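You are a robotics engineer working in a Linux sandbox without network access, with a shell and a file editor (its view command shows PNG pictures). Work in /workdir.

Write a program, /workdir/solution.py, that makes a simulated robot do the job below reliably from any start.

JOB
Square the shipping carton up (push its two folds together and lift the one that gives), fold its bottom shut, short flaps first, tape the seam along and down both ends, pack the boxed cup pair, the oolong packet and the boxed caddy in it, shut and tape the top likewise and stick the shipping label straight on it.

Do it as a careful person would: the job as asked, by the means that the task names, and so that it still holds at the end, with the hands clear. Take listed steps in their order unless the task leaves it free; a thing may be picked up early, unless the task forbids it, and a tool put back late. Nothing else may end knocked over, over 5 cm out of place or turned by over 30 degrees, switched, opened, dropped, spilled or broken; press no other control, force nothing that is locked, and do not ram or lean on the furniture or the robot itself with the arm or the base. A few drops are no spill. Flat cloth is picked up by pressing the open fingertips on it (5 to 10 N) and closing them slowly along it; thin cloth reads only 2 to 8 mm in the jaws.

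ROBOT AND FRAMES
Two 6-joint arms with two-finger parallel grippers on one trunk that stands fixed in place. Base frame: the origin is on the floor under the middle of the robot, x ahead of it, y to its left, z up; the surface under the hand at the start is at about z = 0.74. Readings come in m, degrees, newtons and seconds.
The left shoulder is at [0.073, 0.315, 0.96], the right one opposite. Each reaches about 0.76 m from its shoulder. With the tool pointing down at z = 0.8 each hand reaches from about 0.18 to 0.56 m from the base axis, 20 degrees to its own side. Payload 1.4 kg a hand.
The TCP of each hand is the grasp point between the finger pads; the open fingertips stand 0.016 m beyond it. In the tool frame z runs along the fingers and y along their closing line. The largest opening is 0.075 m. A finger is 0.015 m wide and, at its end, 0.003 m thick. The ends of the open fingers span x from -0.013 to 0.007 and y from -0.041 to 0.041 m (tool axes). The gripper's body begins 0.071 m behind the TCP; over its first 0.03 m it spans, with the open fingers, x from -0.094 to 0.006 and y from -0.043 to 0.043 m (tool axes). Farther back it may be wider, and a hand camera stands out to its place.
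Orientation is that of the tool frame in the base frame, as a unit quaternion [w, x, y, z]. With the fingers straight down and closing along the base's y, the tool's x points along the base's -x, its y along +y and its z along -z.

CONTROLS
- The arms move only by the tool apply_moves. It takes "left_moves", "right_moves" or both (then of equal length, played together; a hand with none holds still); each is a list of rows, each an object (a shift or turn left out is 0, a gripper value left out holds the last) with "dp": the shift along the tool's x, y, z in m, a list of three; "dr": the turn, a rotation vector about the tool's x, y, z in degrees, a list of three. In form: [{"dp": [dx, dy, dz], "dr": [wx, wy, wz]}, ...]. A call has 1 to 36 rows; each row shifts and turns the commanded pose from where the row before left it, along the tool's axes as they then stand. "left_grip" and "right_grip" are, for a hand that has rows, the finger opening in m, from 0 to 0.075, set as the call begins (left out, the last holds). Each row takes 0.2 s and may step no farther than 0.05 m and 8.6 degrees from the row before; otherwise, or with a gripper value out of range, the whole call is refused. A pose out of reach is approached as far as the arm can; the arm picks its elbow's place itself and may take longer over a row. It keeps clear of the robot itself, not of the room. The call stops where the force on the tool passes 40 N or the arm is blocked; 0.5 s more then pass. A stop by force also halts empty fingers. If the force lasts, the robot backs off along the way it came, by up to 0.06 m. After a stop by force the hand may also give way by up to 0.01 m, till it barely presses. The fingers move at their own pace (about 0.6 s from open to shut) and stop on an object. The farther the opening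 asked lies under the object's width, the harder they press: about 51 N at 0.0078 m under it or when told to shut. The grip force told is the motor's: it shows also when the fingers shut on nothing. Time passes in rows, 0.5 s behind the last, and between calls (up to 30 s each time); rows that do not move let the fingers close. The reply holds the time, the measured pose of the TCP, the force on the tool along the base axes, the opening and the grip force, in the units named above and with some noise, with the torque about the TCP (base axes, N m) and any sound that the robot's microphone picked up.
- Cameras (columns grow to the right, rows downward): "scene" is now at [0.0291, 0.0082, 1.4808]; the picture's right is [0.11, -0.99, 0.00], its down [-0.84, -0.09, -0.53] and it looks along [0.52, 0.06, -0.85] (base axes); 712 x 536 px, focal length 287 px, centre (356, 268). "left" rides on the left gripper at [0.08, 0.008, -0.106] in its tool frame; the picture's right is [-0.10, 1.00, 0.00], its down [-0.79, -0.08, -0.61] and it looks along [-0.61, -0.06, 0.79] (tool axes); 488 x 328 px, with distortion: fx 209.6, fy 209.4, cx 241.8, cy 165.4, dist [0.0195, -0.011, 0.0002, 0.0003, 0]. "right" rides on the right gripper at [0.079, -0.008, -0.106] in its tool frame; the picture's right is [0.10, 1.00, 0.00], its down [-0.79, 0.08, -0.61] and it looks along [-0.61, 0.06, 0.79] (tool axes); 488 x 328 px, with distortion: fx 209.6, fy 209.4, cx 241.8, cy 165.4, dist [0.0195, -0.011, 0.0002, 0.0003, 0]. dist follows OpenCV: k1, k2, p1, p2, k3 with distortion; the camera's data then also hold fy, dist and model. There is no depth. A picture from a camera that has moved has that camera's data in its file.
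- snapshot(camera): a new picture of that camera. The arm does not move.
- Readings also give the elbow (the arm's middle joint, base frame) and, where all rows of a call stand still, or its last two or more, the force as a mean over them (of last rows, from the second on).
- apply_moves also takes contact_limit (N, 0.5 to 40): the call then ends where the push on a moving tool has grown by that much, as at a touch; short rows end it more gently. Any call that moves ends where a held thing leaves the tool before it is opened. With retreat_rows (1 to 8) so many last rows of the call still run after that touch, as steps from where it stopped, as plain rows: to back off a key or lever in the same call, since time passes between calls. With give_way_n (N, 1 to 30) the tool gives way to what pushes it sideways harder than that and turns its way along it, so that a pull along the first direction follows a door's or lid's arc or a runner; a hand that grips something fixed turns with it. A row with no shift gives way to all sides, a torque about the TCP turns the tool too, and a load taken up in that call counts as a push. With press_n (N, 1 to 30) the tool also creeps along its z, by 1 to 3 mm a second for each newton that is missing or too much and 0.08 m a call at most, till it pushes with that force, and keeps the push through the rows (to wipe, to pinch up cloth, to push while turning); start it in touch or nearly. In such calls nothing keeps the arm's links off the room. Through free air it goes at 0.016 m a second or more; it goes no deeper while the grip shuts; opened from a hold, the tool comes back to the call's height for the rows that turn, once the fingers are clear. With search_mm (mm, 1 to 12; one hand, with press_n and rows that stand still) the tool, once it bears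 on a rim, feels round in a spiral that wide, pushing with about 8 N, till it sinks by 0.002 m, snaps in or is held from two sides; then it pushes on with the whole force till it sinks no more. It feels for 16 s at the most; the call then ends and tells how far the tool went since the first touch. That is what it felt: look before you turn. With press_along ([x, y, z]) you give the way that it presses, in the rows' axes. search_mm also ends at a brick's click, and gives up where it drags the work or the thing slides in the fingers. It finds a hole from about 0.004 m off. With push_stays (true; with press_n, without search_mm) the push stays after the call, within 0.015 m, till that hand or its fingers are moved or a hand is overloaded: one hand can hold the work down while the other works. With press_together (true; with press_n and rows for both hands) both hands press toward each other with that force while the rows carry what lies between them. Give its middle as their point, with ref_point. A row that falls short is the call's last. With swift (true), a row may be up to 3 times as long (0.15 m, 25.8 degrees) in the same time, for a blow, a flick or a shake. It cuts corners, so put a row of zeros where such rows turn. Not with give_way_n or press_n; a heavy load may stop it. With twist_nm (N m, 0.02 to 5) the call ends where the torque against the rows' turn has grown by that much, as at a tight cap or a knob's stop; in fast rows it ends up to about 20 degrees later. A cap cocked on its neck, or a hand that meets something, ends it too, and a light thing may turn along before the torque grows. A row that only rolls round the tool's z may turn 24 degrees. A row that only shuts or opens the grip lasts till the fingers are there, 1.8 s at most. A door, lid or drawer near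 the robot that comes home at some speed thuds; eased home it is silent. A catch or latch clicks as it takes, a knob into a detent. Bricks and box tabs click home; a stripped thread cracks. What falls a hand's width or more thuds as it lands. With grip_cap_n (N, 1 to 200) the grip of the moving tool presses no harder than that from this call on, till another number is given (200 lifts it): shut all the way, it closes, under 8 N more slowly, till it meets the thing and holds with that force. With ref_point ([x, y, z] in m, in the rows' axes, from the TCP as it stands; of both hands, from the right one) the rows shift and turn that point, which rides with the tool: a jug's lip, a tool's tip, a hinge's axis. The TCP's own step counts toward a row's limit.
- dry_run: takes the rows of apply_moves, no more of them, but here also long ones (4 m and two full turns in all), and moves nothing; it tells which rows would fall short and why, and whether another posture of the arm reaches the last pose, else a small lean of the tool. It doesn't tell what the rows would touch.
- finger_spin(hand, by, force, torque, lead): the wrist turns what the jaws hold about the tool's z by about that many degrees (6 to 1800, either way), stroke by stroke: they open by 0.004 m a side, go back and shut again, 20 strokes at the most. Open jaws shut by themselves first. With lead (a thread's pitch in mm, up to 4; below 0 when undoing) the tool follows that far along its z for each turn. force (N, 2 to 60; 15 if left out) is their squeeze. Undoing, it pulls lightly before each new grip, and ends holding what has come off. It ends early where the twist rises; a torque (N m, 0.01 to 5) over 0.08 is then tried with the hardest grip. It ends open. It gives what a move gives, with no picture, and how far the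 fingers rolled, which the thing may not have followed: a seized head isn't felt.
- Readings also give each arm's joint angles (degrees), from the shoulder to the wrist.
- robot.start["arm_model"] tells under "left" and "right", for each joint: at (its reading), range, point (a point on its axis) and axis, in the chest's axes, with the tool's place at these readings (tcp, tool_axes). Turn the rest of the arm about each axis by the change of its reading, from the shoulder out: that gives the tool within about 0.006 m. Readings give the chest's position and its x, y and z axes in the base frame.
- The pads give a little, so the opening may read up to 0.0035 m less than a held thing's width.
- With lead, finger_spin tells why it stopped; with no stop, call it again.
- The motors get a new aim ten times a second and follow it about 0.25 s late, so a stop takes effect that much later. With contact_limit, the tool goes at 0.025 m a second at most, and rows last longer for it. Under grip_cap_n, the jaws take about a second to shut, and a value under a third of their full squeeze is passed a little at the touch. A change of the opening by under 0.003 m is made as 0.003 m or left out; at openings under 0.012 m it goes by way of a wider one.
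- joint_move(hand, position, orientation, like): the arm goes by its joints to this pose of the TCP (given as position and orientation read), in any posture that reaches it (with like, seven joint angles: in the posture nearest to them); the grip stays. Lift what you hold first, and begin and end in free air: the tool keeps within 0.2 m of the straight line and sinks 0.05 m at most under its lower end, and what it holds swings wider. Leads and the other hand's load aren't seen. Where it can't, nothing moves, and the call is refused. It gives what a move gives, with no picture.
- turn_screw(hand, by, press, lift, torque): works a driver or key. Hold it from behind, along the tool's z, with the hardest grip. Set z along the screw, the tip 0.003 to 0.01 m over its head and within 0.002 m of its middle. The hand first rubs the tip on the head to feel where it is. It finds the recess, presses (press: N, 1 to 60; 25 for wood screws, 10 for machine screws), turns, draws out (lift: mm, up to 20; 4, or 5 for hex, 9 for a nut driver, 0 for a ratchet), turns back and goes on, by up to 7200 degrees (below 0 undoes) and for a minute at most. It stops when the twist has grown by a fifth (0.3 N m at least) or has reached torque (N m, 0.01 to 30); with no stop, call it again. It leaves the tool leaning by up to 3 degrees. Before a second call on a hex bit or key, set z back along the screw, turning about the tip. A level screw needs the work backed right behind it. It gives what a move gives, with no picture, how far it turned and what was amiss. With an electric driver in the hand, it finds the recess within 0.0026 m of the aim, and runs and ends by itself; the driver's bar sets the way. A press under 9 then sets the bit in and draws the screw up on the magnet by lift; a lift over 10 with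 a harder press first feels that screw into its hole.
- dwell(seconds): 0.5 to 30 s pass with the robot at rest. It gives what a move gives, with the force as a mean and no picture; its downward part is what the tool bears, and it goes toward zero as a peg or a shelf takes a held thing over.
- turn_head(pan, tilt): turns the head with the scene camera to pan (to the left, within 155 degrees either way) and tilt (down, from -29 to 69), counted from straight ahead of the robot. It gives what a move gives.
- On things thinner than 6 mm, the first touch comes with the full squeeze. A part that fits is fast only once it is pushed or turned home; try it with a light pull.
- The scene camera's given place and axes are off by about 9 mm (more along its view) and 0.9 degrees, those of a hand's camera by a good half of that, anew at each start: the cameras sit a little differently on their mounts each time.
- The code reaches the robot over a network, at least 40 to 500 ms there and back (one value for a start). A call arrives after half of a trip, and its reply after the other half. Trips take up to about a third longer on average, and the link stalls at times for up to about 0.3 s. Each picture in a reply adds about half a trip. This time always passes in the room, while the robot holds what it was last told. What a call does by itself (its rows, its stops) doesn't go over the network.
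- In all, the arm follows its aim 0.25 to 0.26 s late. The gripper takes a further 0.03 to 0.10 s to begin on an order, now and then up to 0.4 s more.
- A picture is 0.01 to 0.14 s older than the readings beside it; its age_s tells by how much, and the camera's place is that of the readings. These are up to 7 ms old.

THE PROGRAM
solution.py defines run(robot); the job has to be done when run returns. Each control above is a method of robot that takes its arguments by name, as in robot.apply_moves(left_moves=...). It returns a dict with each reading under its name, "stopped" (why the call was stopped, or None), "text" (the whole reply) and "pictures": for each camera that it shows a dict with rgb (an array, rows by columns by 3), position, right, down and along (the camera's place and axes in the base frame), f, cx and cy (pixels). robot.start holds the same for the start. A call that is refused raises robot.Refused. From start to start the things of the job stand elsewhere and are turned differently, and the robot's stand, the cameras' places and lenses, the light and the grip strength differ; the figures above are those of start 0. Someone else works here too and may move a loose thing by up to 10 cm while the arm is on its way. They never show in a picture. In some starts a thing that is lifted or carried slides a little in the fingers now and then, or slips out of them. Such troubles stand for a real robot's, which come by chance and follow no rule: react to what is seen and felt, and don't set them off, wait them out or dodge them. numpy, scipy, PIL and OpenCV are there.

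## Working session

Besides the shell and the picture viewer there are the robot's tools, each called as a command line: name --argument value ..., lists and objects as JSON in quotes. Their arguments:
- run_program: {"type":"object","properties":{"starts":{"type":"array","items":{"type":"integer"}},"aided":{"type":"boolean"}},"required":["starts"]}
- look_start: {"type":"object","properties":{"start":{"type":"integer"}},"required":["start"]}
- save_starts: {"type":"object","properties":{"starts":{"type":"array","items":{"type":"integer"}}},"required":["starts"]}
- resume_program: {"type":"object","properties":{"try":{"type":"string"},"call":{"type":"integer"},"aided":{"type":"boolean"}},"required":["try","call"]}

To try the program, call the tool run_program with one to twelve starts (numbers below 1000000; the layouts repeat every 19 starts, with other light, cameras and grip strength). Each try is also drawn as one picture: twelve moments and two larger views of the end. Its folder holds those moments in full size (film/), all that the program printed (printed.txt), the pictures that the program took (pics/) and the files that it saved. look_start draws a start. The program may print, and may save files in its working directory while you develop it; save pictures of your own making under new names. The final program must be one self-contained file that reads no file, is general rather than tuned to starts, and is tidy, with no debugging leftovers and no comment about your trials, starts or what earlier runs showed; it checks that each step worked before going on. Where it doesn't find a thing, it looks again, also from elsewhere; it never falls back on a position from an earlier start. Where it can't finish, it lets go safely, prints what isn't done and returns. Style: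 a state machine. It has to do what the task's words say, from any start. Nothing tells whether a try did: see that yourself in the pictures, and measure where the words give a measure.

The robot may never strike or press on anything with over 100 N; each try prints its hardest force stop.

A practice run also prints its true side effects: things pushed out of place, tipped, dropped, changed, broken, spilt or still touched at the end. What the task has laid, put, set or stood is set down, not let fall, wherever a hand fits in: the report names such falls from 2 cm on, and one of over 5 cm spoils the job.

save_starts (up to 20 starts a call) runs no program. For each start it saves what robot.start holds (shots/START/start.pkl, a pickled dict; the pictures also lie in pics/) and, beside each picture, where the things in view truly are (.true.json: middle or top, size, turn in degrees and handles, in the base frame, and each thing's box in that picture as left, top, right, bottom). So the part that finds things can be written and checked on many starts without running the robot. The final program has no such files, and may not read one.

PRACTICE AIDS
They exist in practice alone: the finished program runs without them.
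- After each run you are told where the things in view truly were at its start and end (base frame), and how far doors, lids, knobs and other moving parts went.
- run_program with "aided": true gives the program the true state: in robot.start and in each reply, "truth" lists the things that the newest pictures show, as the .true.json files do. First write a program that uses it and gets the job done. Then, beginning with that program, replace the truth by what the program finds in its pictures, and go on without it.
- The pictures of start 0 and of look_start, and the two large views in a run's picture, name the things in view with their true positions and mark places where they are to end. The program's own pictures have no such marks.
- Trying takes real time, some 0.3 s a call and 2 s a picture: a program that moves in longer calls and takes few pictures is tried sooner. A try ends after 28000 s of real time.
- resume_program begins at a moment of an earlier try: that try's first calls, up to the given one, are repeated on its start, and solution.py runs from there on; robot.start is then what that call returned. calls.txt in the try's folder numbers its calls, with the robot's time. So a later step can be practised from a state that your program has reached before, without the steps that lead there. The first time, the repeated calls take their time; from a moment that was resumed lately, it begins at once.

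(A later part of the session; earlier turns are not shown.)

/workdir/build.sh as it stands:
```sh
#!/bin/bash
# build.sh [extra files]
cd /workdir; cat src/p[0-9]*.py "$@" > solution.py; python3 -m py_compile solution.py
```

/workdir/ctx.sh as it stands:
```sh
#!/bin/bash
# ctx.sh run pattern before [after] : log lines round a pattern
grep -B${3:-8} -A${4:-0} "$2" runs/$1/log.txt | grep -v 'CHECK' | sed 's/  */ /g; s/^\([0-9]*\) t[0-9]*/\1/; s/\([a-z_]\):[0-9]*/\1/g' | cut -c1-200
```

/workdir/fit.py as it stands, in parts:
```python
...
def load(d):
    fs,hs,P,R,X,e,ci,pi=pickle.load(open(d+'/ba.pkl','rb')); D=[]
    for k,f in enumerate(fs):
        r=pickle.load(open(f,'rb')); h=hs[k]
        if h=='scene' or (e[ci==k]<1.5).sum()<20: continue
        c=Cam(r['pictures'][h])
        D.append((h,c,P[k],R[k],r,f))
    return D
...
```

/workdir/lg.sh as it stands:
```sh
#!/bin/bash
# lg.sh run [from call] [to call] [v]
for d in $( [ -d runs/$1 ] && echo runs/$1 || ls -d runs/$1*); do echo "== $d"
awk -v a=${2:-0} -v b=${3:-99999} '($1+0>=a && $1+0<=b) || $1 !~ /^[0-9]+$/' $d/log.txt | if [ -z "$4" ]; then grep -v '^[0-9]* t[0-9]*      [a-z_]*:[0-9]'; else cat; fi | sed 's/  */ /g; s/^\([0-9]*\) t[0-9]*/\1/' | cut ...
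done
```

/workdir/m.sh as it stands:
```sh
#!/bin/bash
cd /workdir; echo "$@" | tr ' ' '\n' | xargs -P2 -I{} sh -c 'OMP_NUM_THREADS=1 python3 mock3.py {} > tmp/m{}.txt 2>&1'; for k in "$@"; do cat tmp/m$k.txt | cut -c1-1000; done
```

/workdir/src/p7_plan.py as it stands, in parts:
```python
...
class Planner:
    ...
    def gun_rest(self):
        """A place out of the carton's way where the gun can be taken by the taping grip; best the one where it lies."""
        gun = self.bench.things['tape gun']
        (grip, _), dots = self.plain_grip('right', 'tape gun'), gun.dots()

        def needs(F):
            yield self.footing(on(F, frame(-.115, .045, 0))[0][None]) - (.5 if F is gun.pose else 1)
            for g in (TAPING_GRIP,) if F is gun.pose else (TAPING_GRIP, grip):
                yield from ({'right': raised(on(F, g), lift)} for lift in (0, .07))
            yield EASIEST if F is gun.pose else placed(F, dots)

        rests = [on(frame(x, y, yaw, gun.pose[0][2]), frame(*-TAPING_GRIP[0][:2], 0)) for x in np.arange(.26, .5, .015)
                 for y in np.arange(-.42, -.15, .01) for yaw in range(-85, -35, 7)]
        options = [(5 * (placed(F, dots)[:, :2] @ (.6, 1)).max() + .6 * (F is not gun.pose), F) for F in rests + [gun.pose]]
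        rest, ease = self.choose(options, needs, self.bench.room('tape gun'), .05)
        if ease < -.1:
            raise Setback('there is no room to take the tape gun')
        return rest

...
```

```bash
cd /workdir; sed -i 's/\.max() + \.6 \* (F is not gun\.pose)/.max() + .25 * (F is not gun.pose)/' src/p7_plan.py; ./build.sh; ./m.sh 12 6 | sed 's/ | [0-9]* calls//; s/ gr([-0-9,]*)1\.[0-9]//g'; for d in runs/06[5-9]* runs/07*; do grep -B2 "held thing" $d/log.txt | sed "s|^|${d#runs/} |; s/  */ /g; s/\([a-z_]\):[0-9]*/\1/g" | cut -c1-175; done | grep -v "^[0-9_a-z]* --" | head -70
```

```text
12 [gun 37,-58,-78] [ddy] [ket] [drag air] [air] > sq(33,3,0)0.6 gr(33,10,0)0.8 fo(34,6,0)1.3 [gun 34,-55,-71] > FAIL there is no room for this work tape_bottom/tape_seam/prepare/prepare 10s square/take/r/body:-11 square/put/r/body:-8
6 [gun 32,-57,-71] [ddy] [air] [ket] > sq(33,-3,0)1.0 fo(36,4,0)1.3 [gun 32,-54,-71] > ta(38,-15,45)0.4 > [ket] [ddy] [air] > pa(39,9,-20)1.0 [air] pa(39,9,-20)1.0 > pa(34,6,-20)1.0 pa(34,6,-20)1.0 > fo(38,6,8)1.3 > ta(38,-18,45)0.5 > la(34,-11,5)1.3 [gun 51,-45,3] 26s 
067_start1 209 t389 fold_flaps/fold_bottom l[374 71 922] e[-4 -4 -3] [-0 -1 -2] F[-4 -2 8] w49 r[450 -62 901] e[-3 -1 -4] [0 -0 0] F[0 1 9] w0
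067_start1 210 t390 fold_flaps/fold_bottom l[380 72 920] e[-9 -5 -1] [-1 1 -3] F[-4 -2 8] w33 r[451 -61 901] e[-2 -1 -3] [0 -0 0] F[-0 1 9] w0
067_start1 211 t392 >> fold_flaps/fold_bottom stopped in row 4 (left hand): the held thing left the tool; the commanded pose is now the measured one
067_start4 205 t446 fold_flaps/fold_bottom l[409 117 921] e[-4 -5 -4] [0 -1 -1] F[-4 -2 7] w50 r[480 -19 903] e[2 -1 -2] [0 -1 0] F[1 1 8] w0
067_start4 206 t448 fold_flaps/fold_bottom l[415 117 919] e[-8 -6 -2] [-0 1 -2] F[-5 -3 7] w33 r[480 -19 902] e[2 -1 -2] [0 -1 0] F[1 2 9] w0
067_start4 207 t450 >> fold_flaps/fold_bottom stopped in row 4 (left hand): the held thing left the tool; the commanded pose is now the measured one
067_start8 592 t1065 fold_flaps/fold_top l[386 205 836] e[-3 -0 1] [-2 1 0] F[-2 2 12] w0 r[331 59 854] e[-12 1 -1] [0 0 3] F[-4 -2 11] w50
067_start8 593 t1067 fold_flaps/fold_top l[385 205 835] e[-4 -0 0] [-2 1 0] F[-1 2 11] w0 r[335 60 852] e[-19 3 -0] [0 2 4] F[-6 -1 10] w34
067_start8 594 t1068 >> fold_flaps/fold_top stopped in row 4 (right hand): the held thing left the tool; the commanded pose is now the measured one
071_start0 89 t217 take/carry l[335 246 811] e[1 1 1] [0 -0 -0] F[-0 0 -3] w54
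071_start0 91 t217 hold take/carry m0.97 n88 w54 [0 0 -2] [0 -1 -0] boxed cup pair at [333 245 790] 156 | err [-1 0 -1] yaw -0 tilt 0
071_start0 92 t221 >> put/carry stopped in row 9 (left hand): the held thing left the tool; the commanded pose is now the measured one
071_start0 583 t1068 hold take/pack_good m0.96 n55 w54 [-2 -0 -1] [-0 -1 0] boxed caddy at [545 449 788] 89 | err [3 1 -1] yaw 0 tilt 1
071_start0 584 t1074 >> pack_good/pack heard thud
071_start0 584 t1074 >> pack_good/pack stopped in row 19 (left hand): the held thing left the tool; the commanded pose is now the measured one
071_start3 176 t392 take/carry 
071_start3 177 t395 take/carry 
071_start3 178 t397 >> take/carry stopped in row 4 (left hand): the held thing left the tool; the commanded pose is now the measured one
071_start9 515 t927 take/carry l[491 280 814] e[1 1 2] [0 -0 -0] F[0 -0 -1] w52
071_start9 517 t927 hold take/carry m0.99 n73 w52 [-1 -4 -27] [1 3 0] boxed caddy at [492 280 763] 167 | err [1 -1 3] yaw -2 tilt 0
071_start9 518 t929 >> put/carry stopped in row 1 (left hand): the held thing left the tool; the commanded pose is now the measured one
071_start9 705 t1260 fold_flaps/fold_top l[414 131 835] e[-3 2 -0] [-0 1 0] F[0 1 10] w0 r[337 -7 854] e[-9 2 -1] [0 -1 3] F[-6 -1 11] w50
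071_start9 706 t1262 fold_flaps/fold_top l[415 130 835] e[-3 2 -0] [-1 1 0] F[0 1 10] w0 r[340 -6 852] e[-17 5 0] [1 1 4] F[-6 -1 12] w34
071_start9 707 t1264 >> fold_flaps/fold_top stopped in row 4 (right hand): the held thing left the tool; the commanded pose is now the measured onegrep: runs/074_start5/log.txt: No such file or directory
```

```bash
cd /workdir; ./lg.sh 071_start0 86 104 v | cut -c1-170; ./lg.sh 071_start0 583 600 | cut -c1-170; ./lg.sh 071_start9 511 522 v | cut -c1-170; grep -n "hold " runs/071_start[039]/log.txt | sed 's/  */ /g; s/\([a-z_]\):[0-9]*/\1/g; s/runs.071_//; s/at \[.*| / /' | cut -c1-150 | awk '{print}' | head -50
```

```text
== runs/071_start0
86 take:1658/carry l[332 246 778] e[-3 1 -2] [0 0 -0] F[1 0 1] w75
87 take:1660/carry 
88 take:1661/carry 
89 take:1664/carry l[335 246 811] e[1 1 1] [0 -0 -0] F[-0 0 -3] w54
91 hold take:1665/carry m0.97 n88 w54 [0 0 -2] [0 -1 -0] boxed cup pair at [333 245 790] 156 | err [-1 0 -1] yaw -0 tilt 0
92 >> put:1670/carry stopped in row 9 (left hand): the held thing left the tool; the commanded pose is now the measured one
93 put:1670/carry l[289 448 808] e[-2 -1 -2] [0 0 0] F[1 -1 0] w0
94 check_hold:1646/put 
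94 SETBACK square the boxed cup pair is not in the hand
95 back_off:1873 
96 back_off:1874 l[291 451 871] e[0 2 1] [0 -0 -0] F[0 -1 -1] w20
97 back_off:1873 
98 back_off:1874 r[208 -400 1035] e[-1 0 -4] [1 1 0] F[-1 0 -2] w52
99 back_off:1880 l[192 401 984] e[-3 0 2] [1 -0 -0] F[-1 0 -2] w20 r[212 -402 982] e[-0 -0 2] [-0 -1 0] F[1 -1 2] w52
100 stage_gun:1890/square 
100 CHECK square 0 stage_gun:1890/square
101 look_round:1611/stage_gun 
102 see look_round:1614/stage_gun m0.95 n176 moved [0 -0 0] carton at [423 6 746] -3 [2 0 0 0 0 0 0 0 0] | err [-1 -0 -0] true [? ? ? ? ? ? ? ? ?] tilt 0
102 MISS look_round:1614/stage_gun m0.00 n37 moved [0 0 0] boxed cup pair at [288 449 759] 90 | err [-8 116 0] yaw 33 tilt 0
103 found boxed cup pair at [294 332 759] 147 | err [-1 -1 0] yaw 0 tilt 0
104 prepare:1753/square 
104 CHECK square 0 prepare:1753/square
== runs/071_start0
583 hold take:1665/pack_good m0.96 n55 w54 [-2 -0 -1] [-0 -1 0] boxed caddy at [545 449 788] 89 | err [3 1 -1] yaw 0 tilt 1
584 >> pack_good:2243/pack heard: thud
584 >> pack_good:2243/pack stopped in row 19 (left hand): the held thing left the tool; the commanded pose is now the measured one
586 SETBACK pack the boxed caddy is not in the hand
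591 CHECK pack 3 prepare:1753/pack
593 see look_round:1614/prepare m1.00 n128 moved [0 0 0] carton at [389 159 790] -21 [89 90 84 86 84 1 1 2 1] | err [-2 -2 0] yaw -0.4 true [90 ? ? ? ? 1 ? 1 ?] tilt 90
593 slide to [495 -125 0] -21
597 see approach:1621/slide m0.92 n344 moved [1 1 0] carton at [390 160 790] -20 [90 90 84 86 84 3 5 2 1] | err [-1 -1 0] yaw -0.0 true [90 90 90 ? 90 1 -0 1 1] tilt 90
== runs/071_start9
511 approach:1624/take 
512 take:1658/carry l[492 278 784] e[1 -1 2] [0 -0 0] F[-0 -0 1] w75
513 take:1660/carry 
514 take:1661/carry 
515 take:1664/carry l[491 280 814] e[1 1 2] [0 -0 -0] F[0 -0 -1] w52
517 hold take:1665/carry m0.99 n73 w52 [-1 -4 -27] [1 3 0] boxed caddy at [492 280 763] 167 | err [1 -1 3] yaw -2 tilt 0
518 >> put:1670/carry stopped in row 1 (left hand): the held thing left the tool; the commanded pose is now the measured one
520 put:1670/carry l[364 226 841] e[-2 -1 0] [-0 1 -0] F[0 -1 1] w0 r[202 -397 979] e[-7 4 -1] [1 1 -0] F[1 0 -0] w0
521 check_hold:1646/put 
521 SETBACK pack the boxed caddy is not in the hand
522 back_off:1873 
start0/log.txt:67 t184 hold take/carry m0.97 n71 w22 [-1 -0 1] [-1 -1 -0] tape gun  err [0 -1 0] [-1 1 1] yaw -1 tilt 0
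start0/log.txt:70 t187 hold put/carry m1.00 n25 w22 [0 -0 1] [0 -0 1] tape gun  err [-1 -1 1] [-1 -0 2] yaw 0 tilt 1
start0/log.txt:91 t217 hold take/carry m0.97 n88 w54 [0 0 -2] [0 -1 -0] boxed cup pair  err [-1 0 -1] yaw -0 tilt 0
start0/log.txt:117 t258 hold take/carry m0.99 n92 w54 [0 0 -2] [0 -1 -1] boxed cup pair  err [-1 -1 -2] yaw 0 tilt 0
start0/log.txt:120 t261 hold put/carry m0.95 n83 w54 [0 0 2] [-0 -1 0] boxed cup pair  err [-1 -0 -0] yaw -0 tilt 2
start0/log.txt:138 t284 hold take/carry m0.93 n87 w49 [-1 0 -1] [0 -0 1] oolong packet  err [0 -1 -1] yaw 1 tilt 0
start0/log.txt:141 t291 hold put/carry m0.99 n85 w49 [0 0 0] [-0 1 -0] oolong packet  err [-0 -0 -1] yaw 0 tilt 0
start0/log.txt:159 t316 hold take/carry m1.00 n78 w54 [-1 -1 0] [0 -0 -0] boxed caddy  err [6 1 0] yaw -0 tilt 1
start0/log.txt:162 t318 hold put/carry m0.99 n83 w54 [-0 -0 -1] [1 2 0] boxed caddy  err [2 -0 -1] yaw 0 tilt 2
start0/log.txt:321 t602 hold take/tape_seam m0.80 n126 w22 [-1 3 2] [-0 -1 0] tape gun  err [-2 2 3] [-3 0 2] yaw 0 tilt 0
start0/log.txt:336 t628 hold tape_seam/tape_bottom m0.89 n170 w22 [1 -1 -1] [-1 2 1] tape gun  err [-1 -0 4] [-4 0 3] yaw -8 tilt 90
start0/log.txt:369 t698 hold put/tape_seam m0.93 n116 w22 [-6 1 -1] [-0 -2 -1] tape gun  err [-2 1 4] [-2 0 -1] yaw 0 tilt 0
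start0/log.txt:477 t891 hold take/carry m0.81 n69 w54 [11 -1 -12] [0 1 -0] boxed cup pair  err [2 -12 -13] yaw -1 tilt 1
start0/log.txt:480 t896 hold put/carry m0.76 n70 w54 [2 -0 -1] [-1 -2 0] boxed cup pair  err [2 -14 -15] yaw -0 tilt 1
start0/log.txt:517 t954 hold take/pack_good m0.97 n66 w54 [-2 0 0] [-1 -2 -0] boxed cup pair  err [-0 -0 -1] yaw -0 tilt 0
start0/log.txt:520 t960 hold pack_good/pack m1.00 n66 w54 [0 0 0] [-0 -0 -0] boxed cup pair  err [-2 -0 0] yaw -1 tilt 2
start0/log.txt:557 t1021 hold take/pack_good m0.99 n71 w49 [4 0 -3] [-1 -2 0] oolong packet  err [-1 2 -4] yaw 0 tilt 0
start0/log.txt:561 t1032 hold pack_good/pack m0.90 n58 w49 [3 -0 1] [0 -4 -0] oolong packet  err [-3 -4 -2] yaw -0 tilt 3
start0/log.txt:583 t1068 hold take/pack_good m0.96 n55 w54 [-2 -0 -1] [-0 -1 0] boxed caddy  err [3 1 -1] yaw 0 tilt 1
start0/log.txt:653 t1210 hold take/carry m0.99 n86 w54 [-2 2 1] [0 -0 1] boxed caddy  err [-1 0 -0] yaw 0 tilt 1
start0/log.txt:656 t1217 hold put/carry m0.97 n78 w54 [0 -0 0] [0 1 -0] boxed caddy  err [-1 -1 0] yaw 0 tilt 2
start0/log.txt:693 t1273 hold take/pack_good m1.00 n54 w54 [-2 0 -2] [-0 -0 0] boxed caddy  err [-0 0 -1] yaw 0 tilt 0
start0/log.txt:697 t1284 hold pack_good/pack m1.00 n71 w54 [-3 0 5] [0 -0 -0] boxed caddy  err [-2 -3 4] yaw -0 tilt 1
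start0/log.txt:804 t1477 hold take/tape_seam m0.86 n114 w22 [-3 -0 2] [-0 -1 0] tape gun  err [-2 1 5] [-2 1 2] yaw 0 tilt 1
start0/log.txt:819 t1503 hold tape_seam/tape_top m0.89 n158 w22 [2 -2 -3] [-2 2 1] tape gun  err [-1 -1 4] [-3 -0 3] yaw -20 tilt 91
start0/log.txt:852 t1573 hold put/tape_seam m0.88 n94 w22 [-11 2 -6] [-1 -4 -1] tape gun  err [-0 -0 5] [-1 -1 -7] yaw 1 tilt 4
start0/log.txt:935 t1719 hold take/carry m1.00 n26 w22 [0 -1 1] [-0 -1 -0] tape gun  err [3 -5 1] [3 -4 2] yaw -1 tilt 0
start0/log.txt:938 t1722 hold put/carry m0.94 n69 w22 [-5 0 1] [-0 -4 -0] tape gun  err [0 -0 1] [1 1 -1] yaw -0 tilt 4
start3/log.txt:67 t183 hold take/carry m0.95 n56 w22 [4 1 5] [-2 -2 -1] tape gun  err [-1 1 4] [-1 1 6] yaw -1 tilt 0
start3/log.txt:70 t186 hold put/carry m0.97 n31 w22 [2 0 1] [-1 1 0] tape gun  err [-1 1 5] [-1 2 6] yaw 0 tilt 2
start3/log.txt:138 t317 hold take/carry m0.97 n71 w22 [2 -3 5] [-2 -1 -1] tape gun  err [-2 -0 2] [-1 -0 5] yaw -1 tilt 0
start3/log.txt:141 t322 hold put/carry m0.93 n56 w22 [-0 0 4] [-1 -0 -0] tape gun  err [-2 0 7] [-2 1 9] yaw -1 tilt 2
start3/log.txt:216 t467 hold take/carry m0.96 n56 w22 [1 1 6] [-2 -1 -1] tape gun  err [-3 1 5] [-2 2 7] yaw -1 tilt 1
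start3/log.txt:219 t470 hold put/carry m0.97 n39 w22 [4 0 1] [-1 -1 -0] tape gun  err [0 0 4] [-0 1 9] yaw -0 tilt 2
start3/log.txt:257 t545 hold take/carry m0.99 n87 w54 [1 0 -0] [-1 -1 0] boxed cup pair  err [-1 -1 -0] yaw -0 tilt 0
start3/log.txt:260 t549 hold put/carry m1.00 n92 w54 [-0 0 -1] [-1 0 -0] boxed cup pair  err [-1 -1 -1] yaw -1 tilt 0
start3/log.txt:338 t730 hold take/carry m0.93 n56 w22 [9 1 8] [-1 -3 -1] tape gun  err [-2 1 4] [-2 3 8] yaw -0 tilt 2
start3/log.txt:341 t733 hold put/carry m0.98 n41 w22 [3 0 -0] [-1 -1 -0] tape gun  err [0 2 2] [0 1 9] yaw 1 tilt 2
start3/log.txt:380 t810 hold take/carry m1.00 n73 w54 [-0 -3 -1] [-1 0 -0] boxed cup pair  err [-2 -1 0] yaw -0 tilt 1
start3/log.txt:383 t817 hold put/carry m0.98 n66 w54 [0 -1 -3] [0 1 0] boxed cup pair  err [-0 -0 2] yaw -0 tilt 4
start3/log.txt:401 t850 hold take/carry m1.00 n70 w49 [1 -2 -0] [0 -1 -0] oolong packet  err [-2 0 1] yaw 0 tilt 0
start3/log.txt:404 t853 hold put/carry m0.97 n69 w49 [0 -0 0] [-0 -0 0] oolong packet  err [-1 -0 -1] yaw -0 tilt 1
start3/log.txt:496 t1050 hold take/carry m0.82 n65 w26 [-4 1 -7] [0 0 -3] tape gun  err [10 -3 22] [10 -4 14] yaw 1 tilt 0
start3/log.txt:499 t1053 hold put/carry m0.00 n55 w26 [0 0 0] [0 0 0] tape gun  err [7 32 38] [8 34 35] yaw -1 tilt 0
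start3/log.txt:663 t1405 hold take/carry m0.94 n52 w22 [2 1 7] [-1 -1 -1] tape gun  err [-2 1 5] [-2 2 7] yaw -0 tilt 0
start3/log.txt:666 t1408 hold put/carry m0.97 n38 w22 [4 1 1] [-1 -1 -0] tape gun  err [0 0 5] [1 0 8] yaw -0 tilt 2
start3/log.txt:706 t1491 hold take/tape_seam m0.66 n102 w22 [-0 -2 -2] [-0 -0 -0] tape gun  err [-1 5 -1] [-0 7 -2] yaw -1 tilt 2
start9/log.txt:67 t169 hold take/carry m0.96 n85 w22 [-3 0 3] [0 -1 1] tape gun  err [-2 3 4] [-3 2 4] yaw 0 tilt 0
start9/log.txt:70 t173 hold put/carry m0.97 n31 w22 [2 1 -1] [-1 -5 -1] tape gun  err [-3 0 0] [-2 1 4] yaw -0 tilt 3
start9/log.txt:91 t201 hold take/carry m0.98 n115 w54 [0 -1 -1] [0 -1 -0] boxed cup pair  err [0 -1 -0] yaw -1 tilt 0
```

```bash
cd /workdir; grep -h "label feeder at" runs/07[16]*/log.txt | sed 's/  */ /g' | cut -d' ' -f6- | tr '\n' ';'; echo; for k in 10 11 14 15 16 18; do python3 - <<E
import json
d=json.load(open('shots/$k/pics/000_scene.true.json')); d=d['things'] if isinstance(d,dict) else d
print([ (t['centre'],t['yaw']) for t in d if t['name']=='shipping label'],end=' ')
E
done; echo; ./ctx.sh 075_start9 "SETBACK" 16 0 | head -40; ls runs/075_start9/pics | tail -22 | grep png | tr '\n' ' '
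```

```text
[631 -317 815] 2 | err [-34 -0 38] yaw 1 tilt 0 m0.71;[516 -434 815] -0 | err [-36 2 38] yaw -0 tilt 0 m0.68;[540 -269 815] 1 | err [-35 1 38] yaw 1 tilt 0 m0.61;[576 -200 815] -4 | err [-34 2 38] yaw 0 tilt 0 m0.71;[678 -287 815] 0 | err [-34 0 38] yaw 1 tilt 0 m0.78;[568 -425 815] -0 m0.67;[615 -428 815] -1 m0.65;[674 -344 815] -0 | err [-34 0 38] yaw 1 tilt 0 m0.76;[568 -338 815] 3 | err [-36 1 38] yaw 0 tilt 0 m0.57;[567 -237 815] 1 | err [-34 -0 38] yaw -0 tilt 0 m0.67;[621 -227 815] 1 | err [-36 1 38] yaw 0 tilt 0 m0.72;[527 -315 815] -3 | err [-36 3 38] yaw 1 tilt 0 m0.69;[570 -334 815] 2 | err [-34 -0 38] yaw 2 tilt 0 m0.69;
[([0.678, -0.335, 0.815], -90.0)] [([0.583, -0.34, 0.815], -87.0)] [([0.577, -0.243, 0.815], -89.0)] [([0.633, -0.228, 0.815], -89.0)] [([0.532, -0.317, 0.815], -94.0)] [([0.578, -0.335, 0.815], -90.0)] 
913 peel_label/label 
913 Q [-28 39 130 -53 66 78] err [ 0. 0.4 -1.3 -0.3 -0.3 0.2] cmd-read [ 0.3 -2. 3.7 -0.9 -0.6 -1.2] lead [ 1. -1. 1. -1. -1. -1.] trim [ 0. -0.3 1.5 -0.4 0. -0.2]
914 peel_label/label r[557 -427 831] e[-6 -3 10] [1 -1 1] F[-24 -0 12] w24
914 Q [-27 43 123 -48 66 79] err [-1.3 -1.8 0.8 0.9 -2.5 0. ] cmd-read [ 1.6 2.8 -0.3 -0.3 3.3 0.6] lead [ 1. 1. -1. 1. 1. 1.] trim [ 0. -0.3 1.5 -0.4 0. -0.2]
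915 peel_label/label 
915 Q [-27 43 123 -49 65 79] err [-1.3 -1.2 0.8 -0.3 -3.1 0.2] cmd-read [ 2.9 3.9 -1.1 -1.4 5.4 0.4] lead [ 1. 1. -1. -1. 1. 1.] trim [ 1.3 1.5 0.7 -0.8 1.5 -0.2]
916 >> peel_label/label stopped in row 1 (right hand): the force on the tool passed its limit at 40 N (the readings are from after the stop); the commanded pose is now the measured one
916 peel_label/label 
916 Q [-28 44 123 -49 64 79] err [ 0. 0. -0. 0. 0. 0.] cmd-read [-0. -0. 0. -0. -0. 0.] lead [ 1. 1. -1. -1. 1. 1.] trim [ 1.3 1.5 0.7 -0.8 1.5 -0.2]
917 peel_label/label r[553 -410 819] e[-0 13 -18] [-1 2 -0] F[2 -0 -2] w20
917 Q [-24 42 126 -48 71 78] err [ 2.2 1.8 0.8 -1.1 3. -0. ] cmd-read [-0.6 -1.6 0.8 1.2 -0.7 -1. ] lead [ 1. -1. 1. 1. 1. -1.] trim [ 1.3 1.5 0.7 -0.8 1.5 -0.2]
918 peel_label/label r[529 -410 842] e[-0 13 -20] [-1 2 -0] F[2 0 -1] w20
918 Q [-25 35 132 -46 70 78] err [ 2.4 2. 0.9 -1.1 3.3 -0. ] cmd-read [-1.5 -1.9 0.7 1.2 -2.6 -1. ] lead [-1. -1. 1. 1. -1. -1.] trim [ 1.3 1.5 0.7 -0.8 1.5 -0.2]
919 peel_label/label r[470 -410 876] e[1 12 -16] [-1 2 -0] F[2 -0 -2] w20
919 Q [-30 20 144 -43 66 75] err [ 2.6 1.5 1.2 -1.2 3.4 0. ] cmd-read [-1.7 -1.3 0.5 1.3 -2.7 -1.1] lead [-1. -1. 1. 1. -1. -1.] trim [ 1.3 1.5 0.7 -0.8 1.5 -0.2]
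920 overlap label 0.81 1.00
920 SETBACK label the label has stayed on the feeder
975_scene.png 984_scene.png 
```

```bash
cd /workdir; ls runs/075_start9/film; ./lg.sh 075_start9 908 913 v | cut -c1-200; python3 - <<'E'
import cv2,glob,numpy as np
f=sorted(glob.glob('runs/075_start9/film/*'))
ims=[cv2.imread('runs/075_start9/pics/975_scene.png')]+[cv2.imread(x) for x in f[4:7]]
ims=[cv2.resize(i,(712,536)) for i in ims]
cv2.imwrite('tmp/a.png',np.vstack([np.hstack(ims[:2]),np.hstack(ims[2:])]))
E
```

```text
00_0s.png
01_51s.png
02_112s.png
03_173s.png
04_273s.png
05_426s.png
06_655s.png
07_852s.png
08_1050s.png
09_1236s.png
10_1521s.png
11_1628s.png
== runs/075_start9
909 prepare:1758/label 
909 CHECK label 3 prepare:1758/label
910 look_round:1617/prepare 
911 see look_round:1620/prepare m0.99 n208 moved [1 -2 0] carton at [391 -127 790] 5 [89 84 85 84 83 85 84 84 86] | err [-0 2 0] yaw -0.2 true [? ? ? ? ? ? 90 90 ?] tilt 90
911 READY labelling [391 -127 0] 5 ease 1.3
912 peel_label:2297/label r[537 -430 838] e[13 -7 8] [-1 -2 -0] F[0 -0 2] w24
912 Q [-28 40 129 -52 66 78] err [ 0. 0.6 -2.8 0.4 0.1 0.4] cmd-read [ 0.3 0.8 3.7 -1.3 -1. 0.5] lead [ 1. 1. 1. -1. -1. 1.] trim [0. 0. 0. 0. 0. 0.]
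913 peel_label:2298/label 
913 Q [-28 39 130 -53 66 78] err [ 0. 0.4 -1.3 -0.3 -0.3 0.2] cmd-read [ 0.3 -2. 3.7 -0.9 -0.6 -1.2] lead [ 1. -1. 1. -1. -1. -1.] trim [ 0. -0.3 1.5 -0.4 0. -0.2]
```

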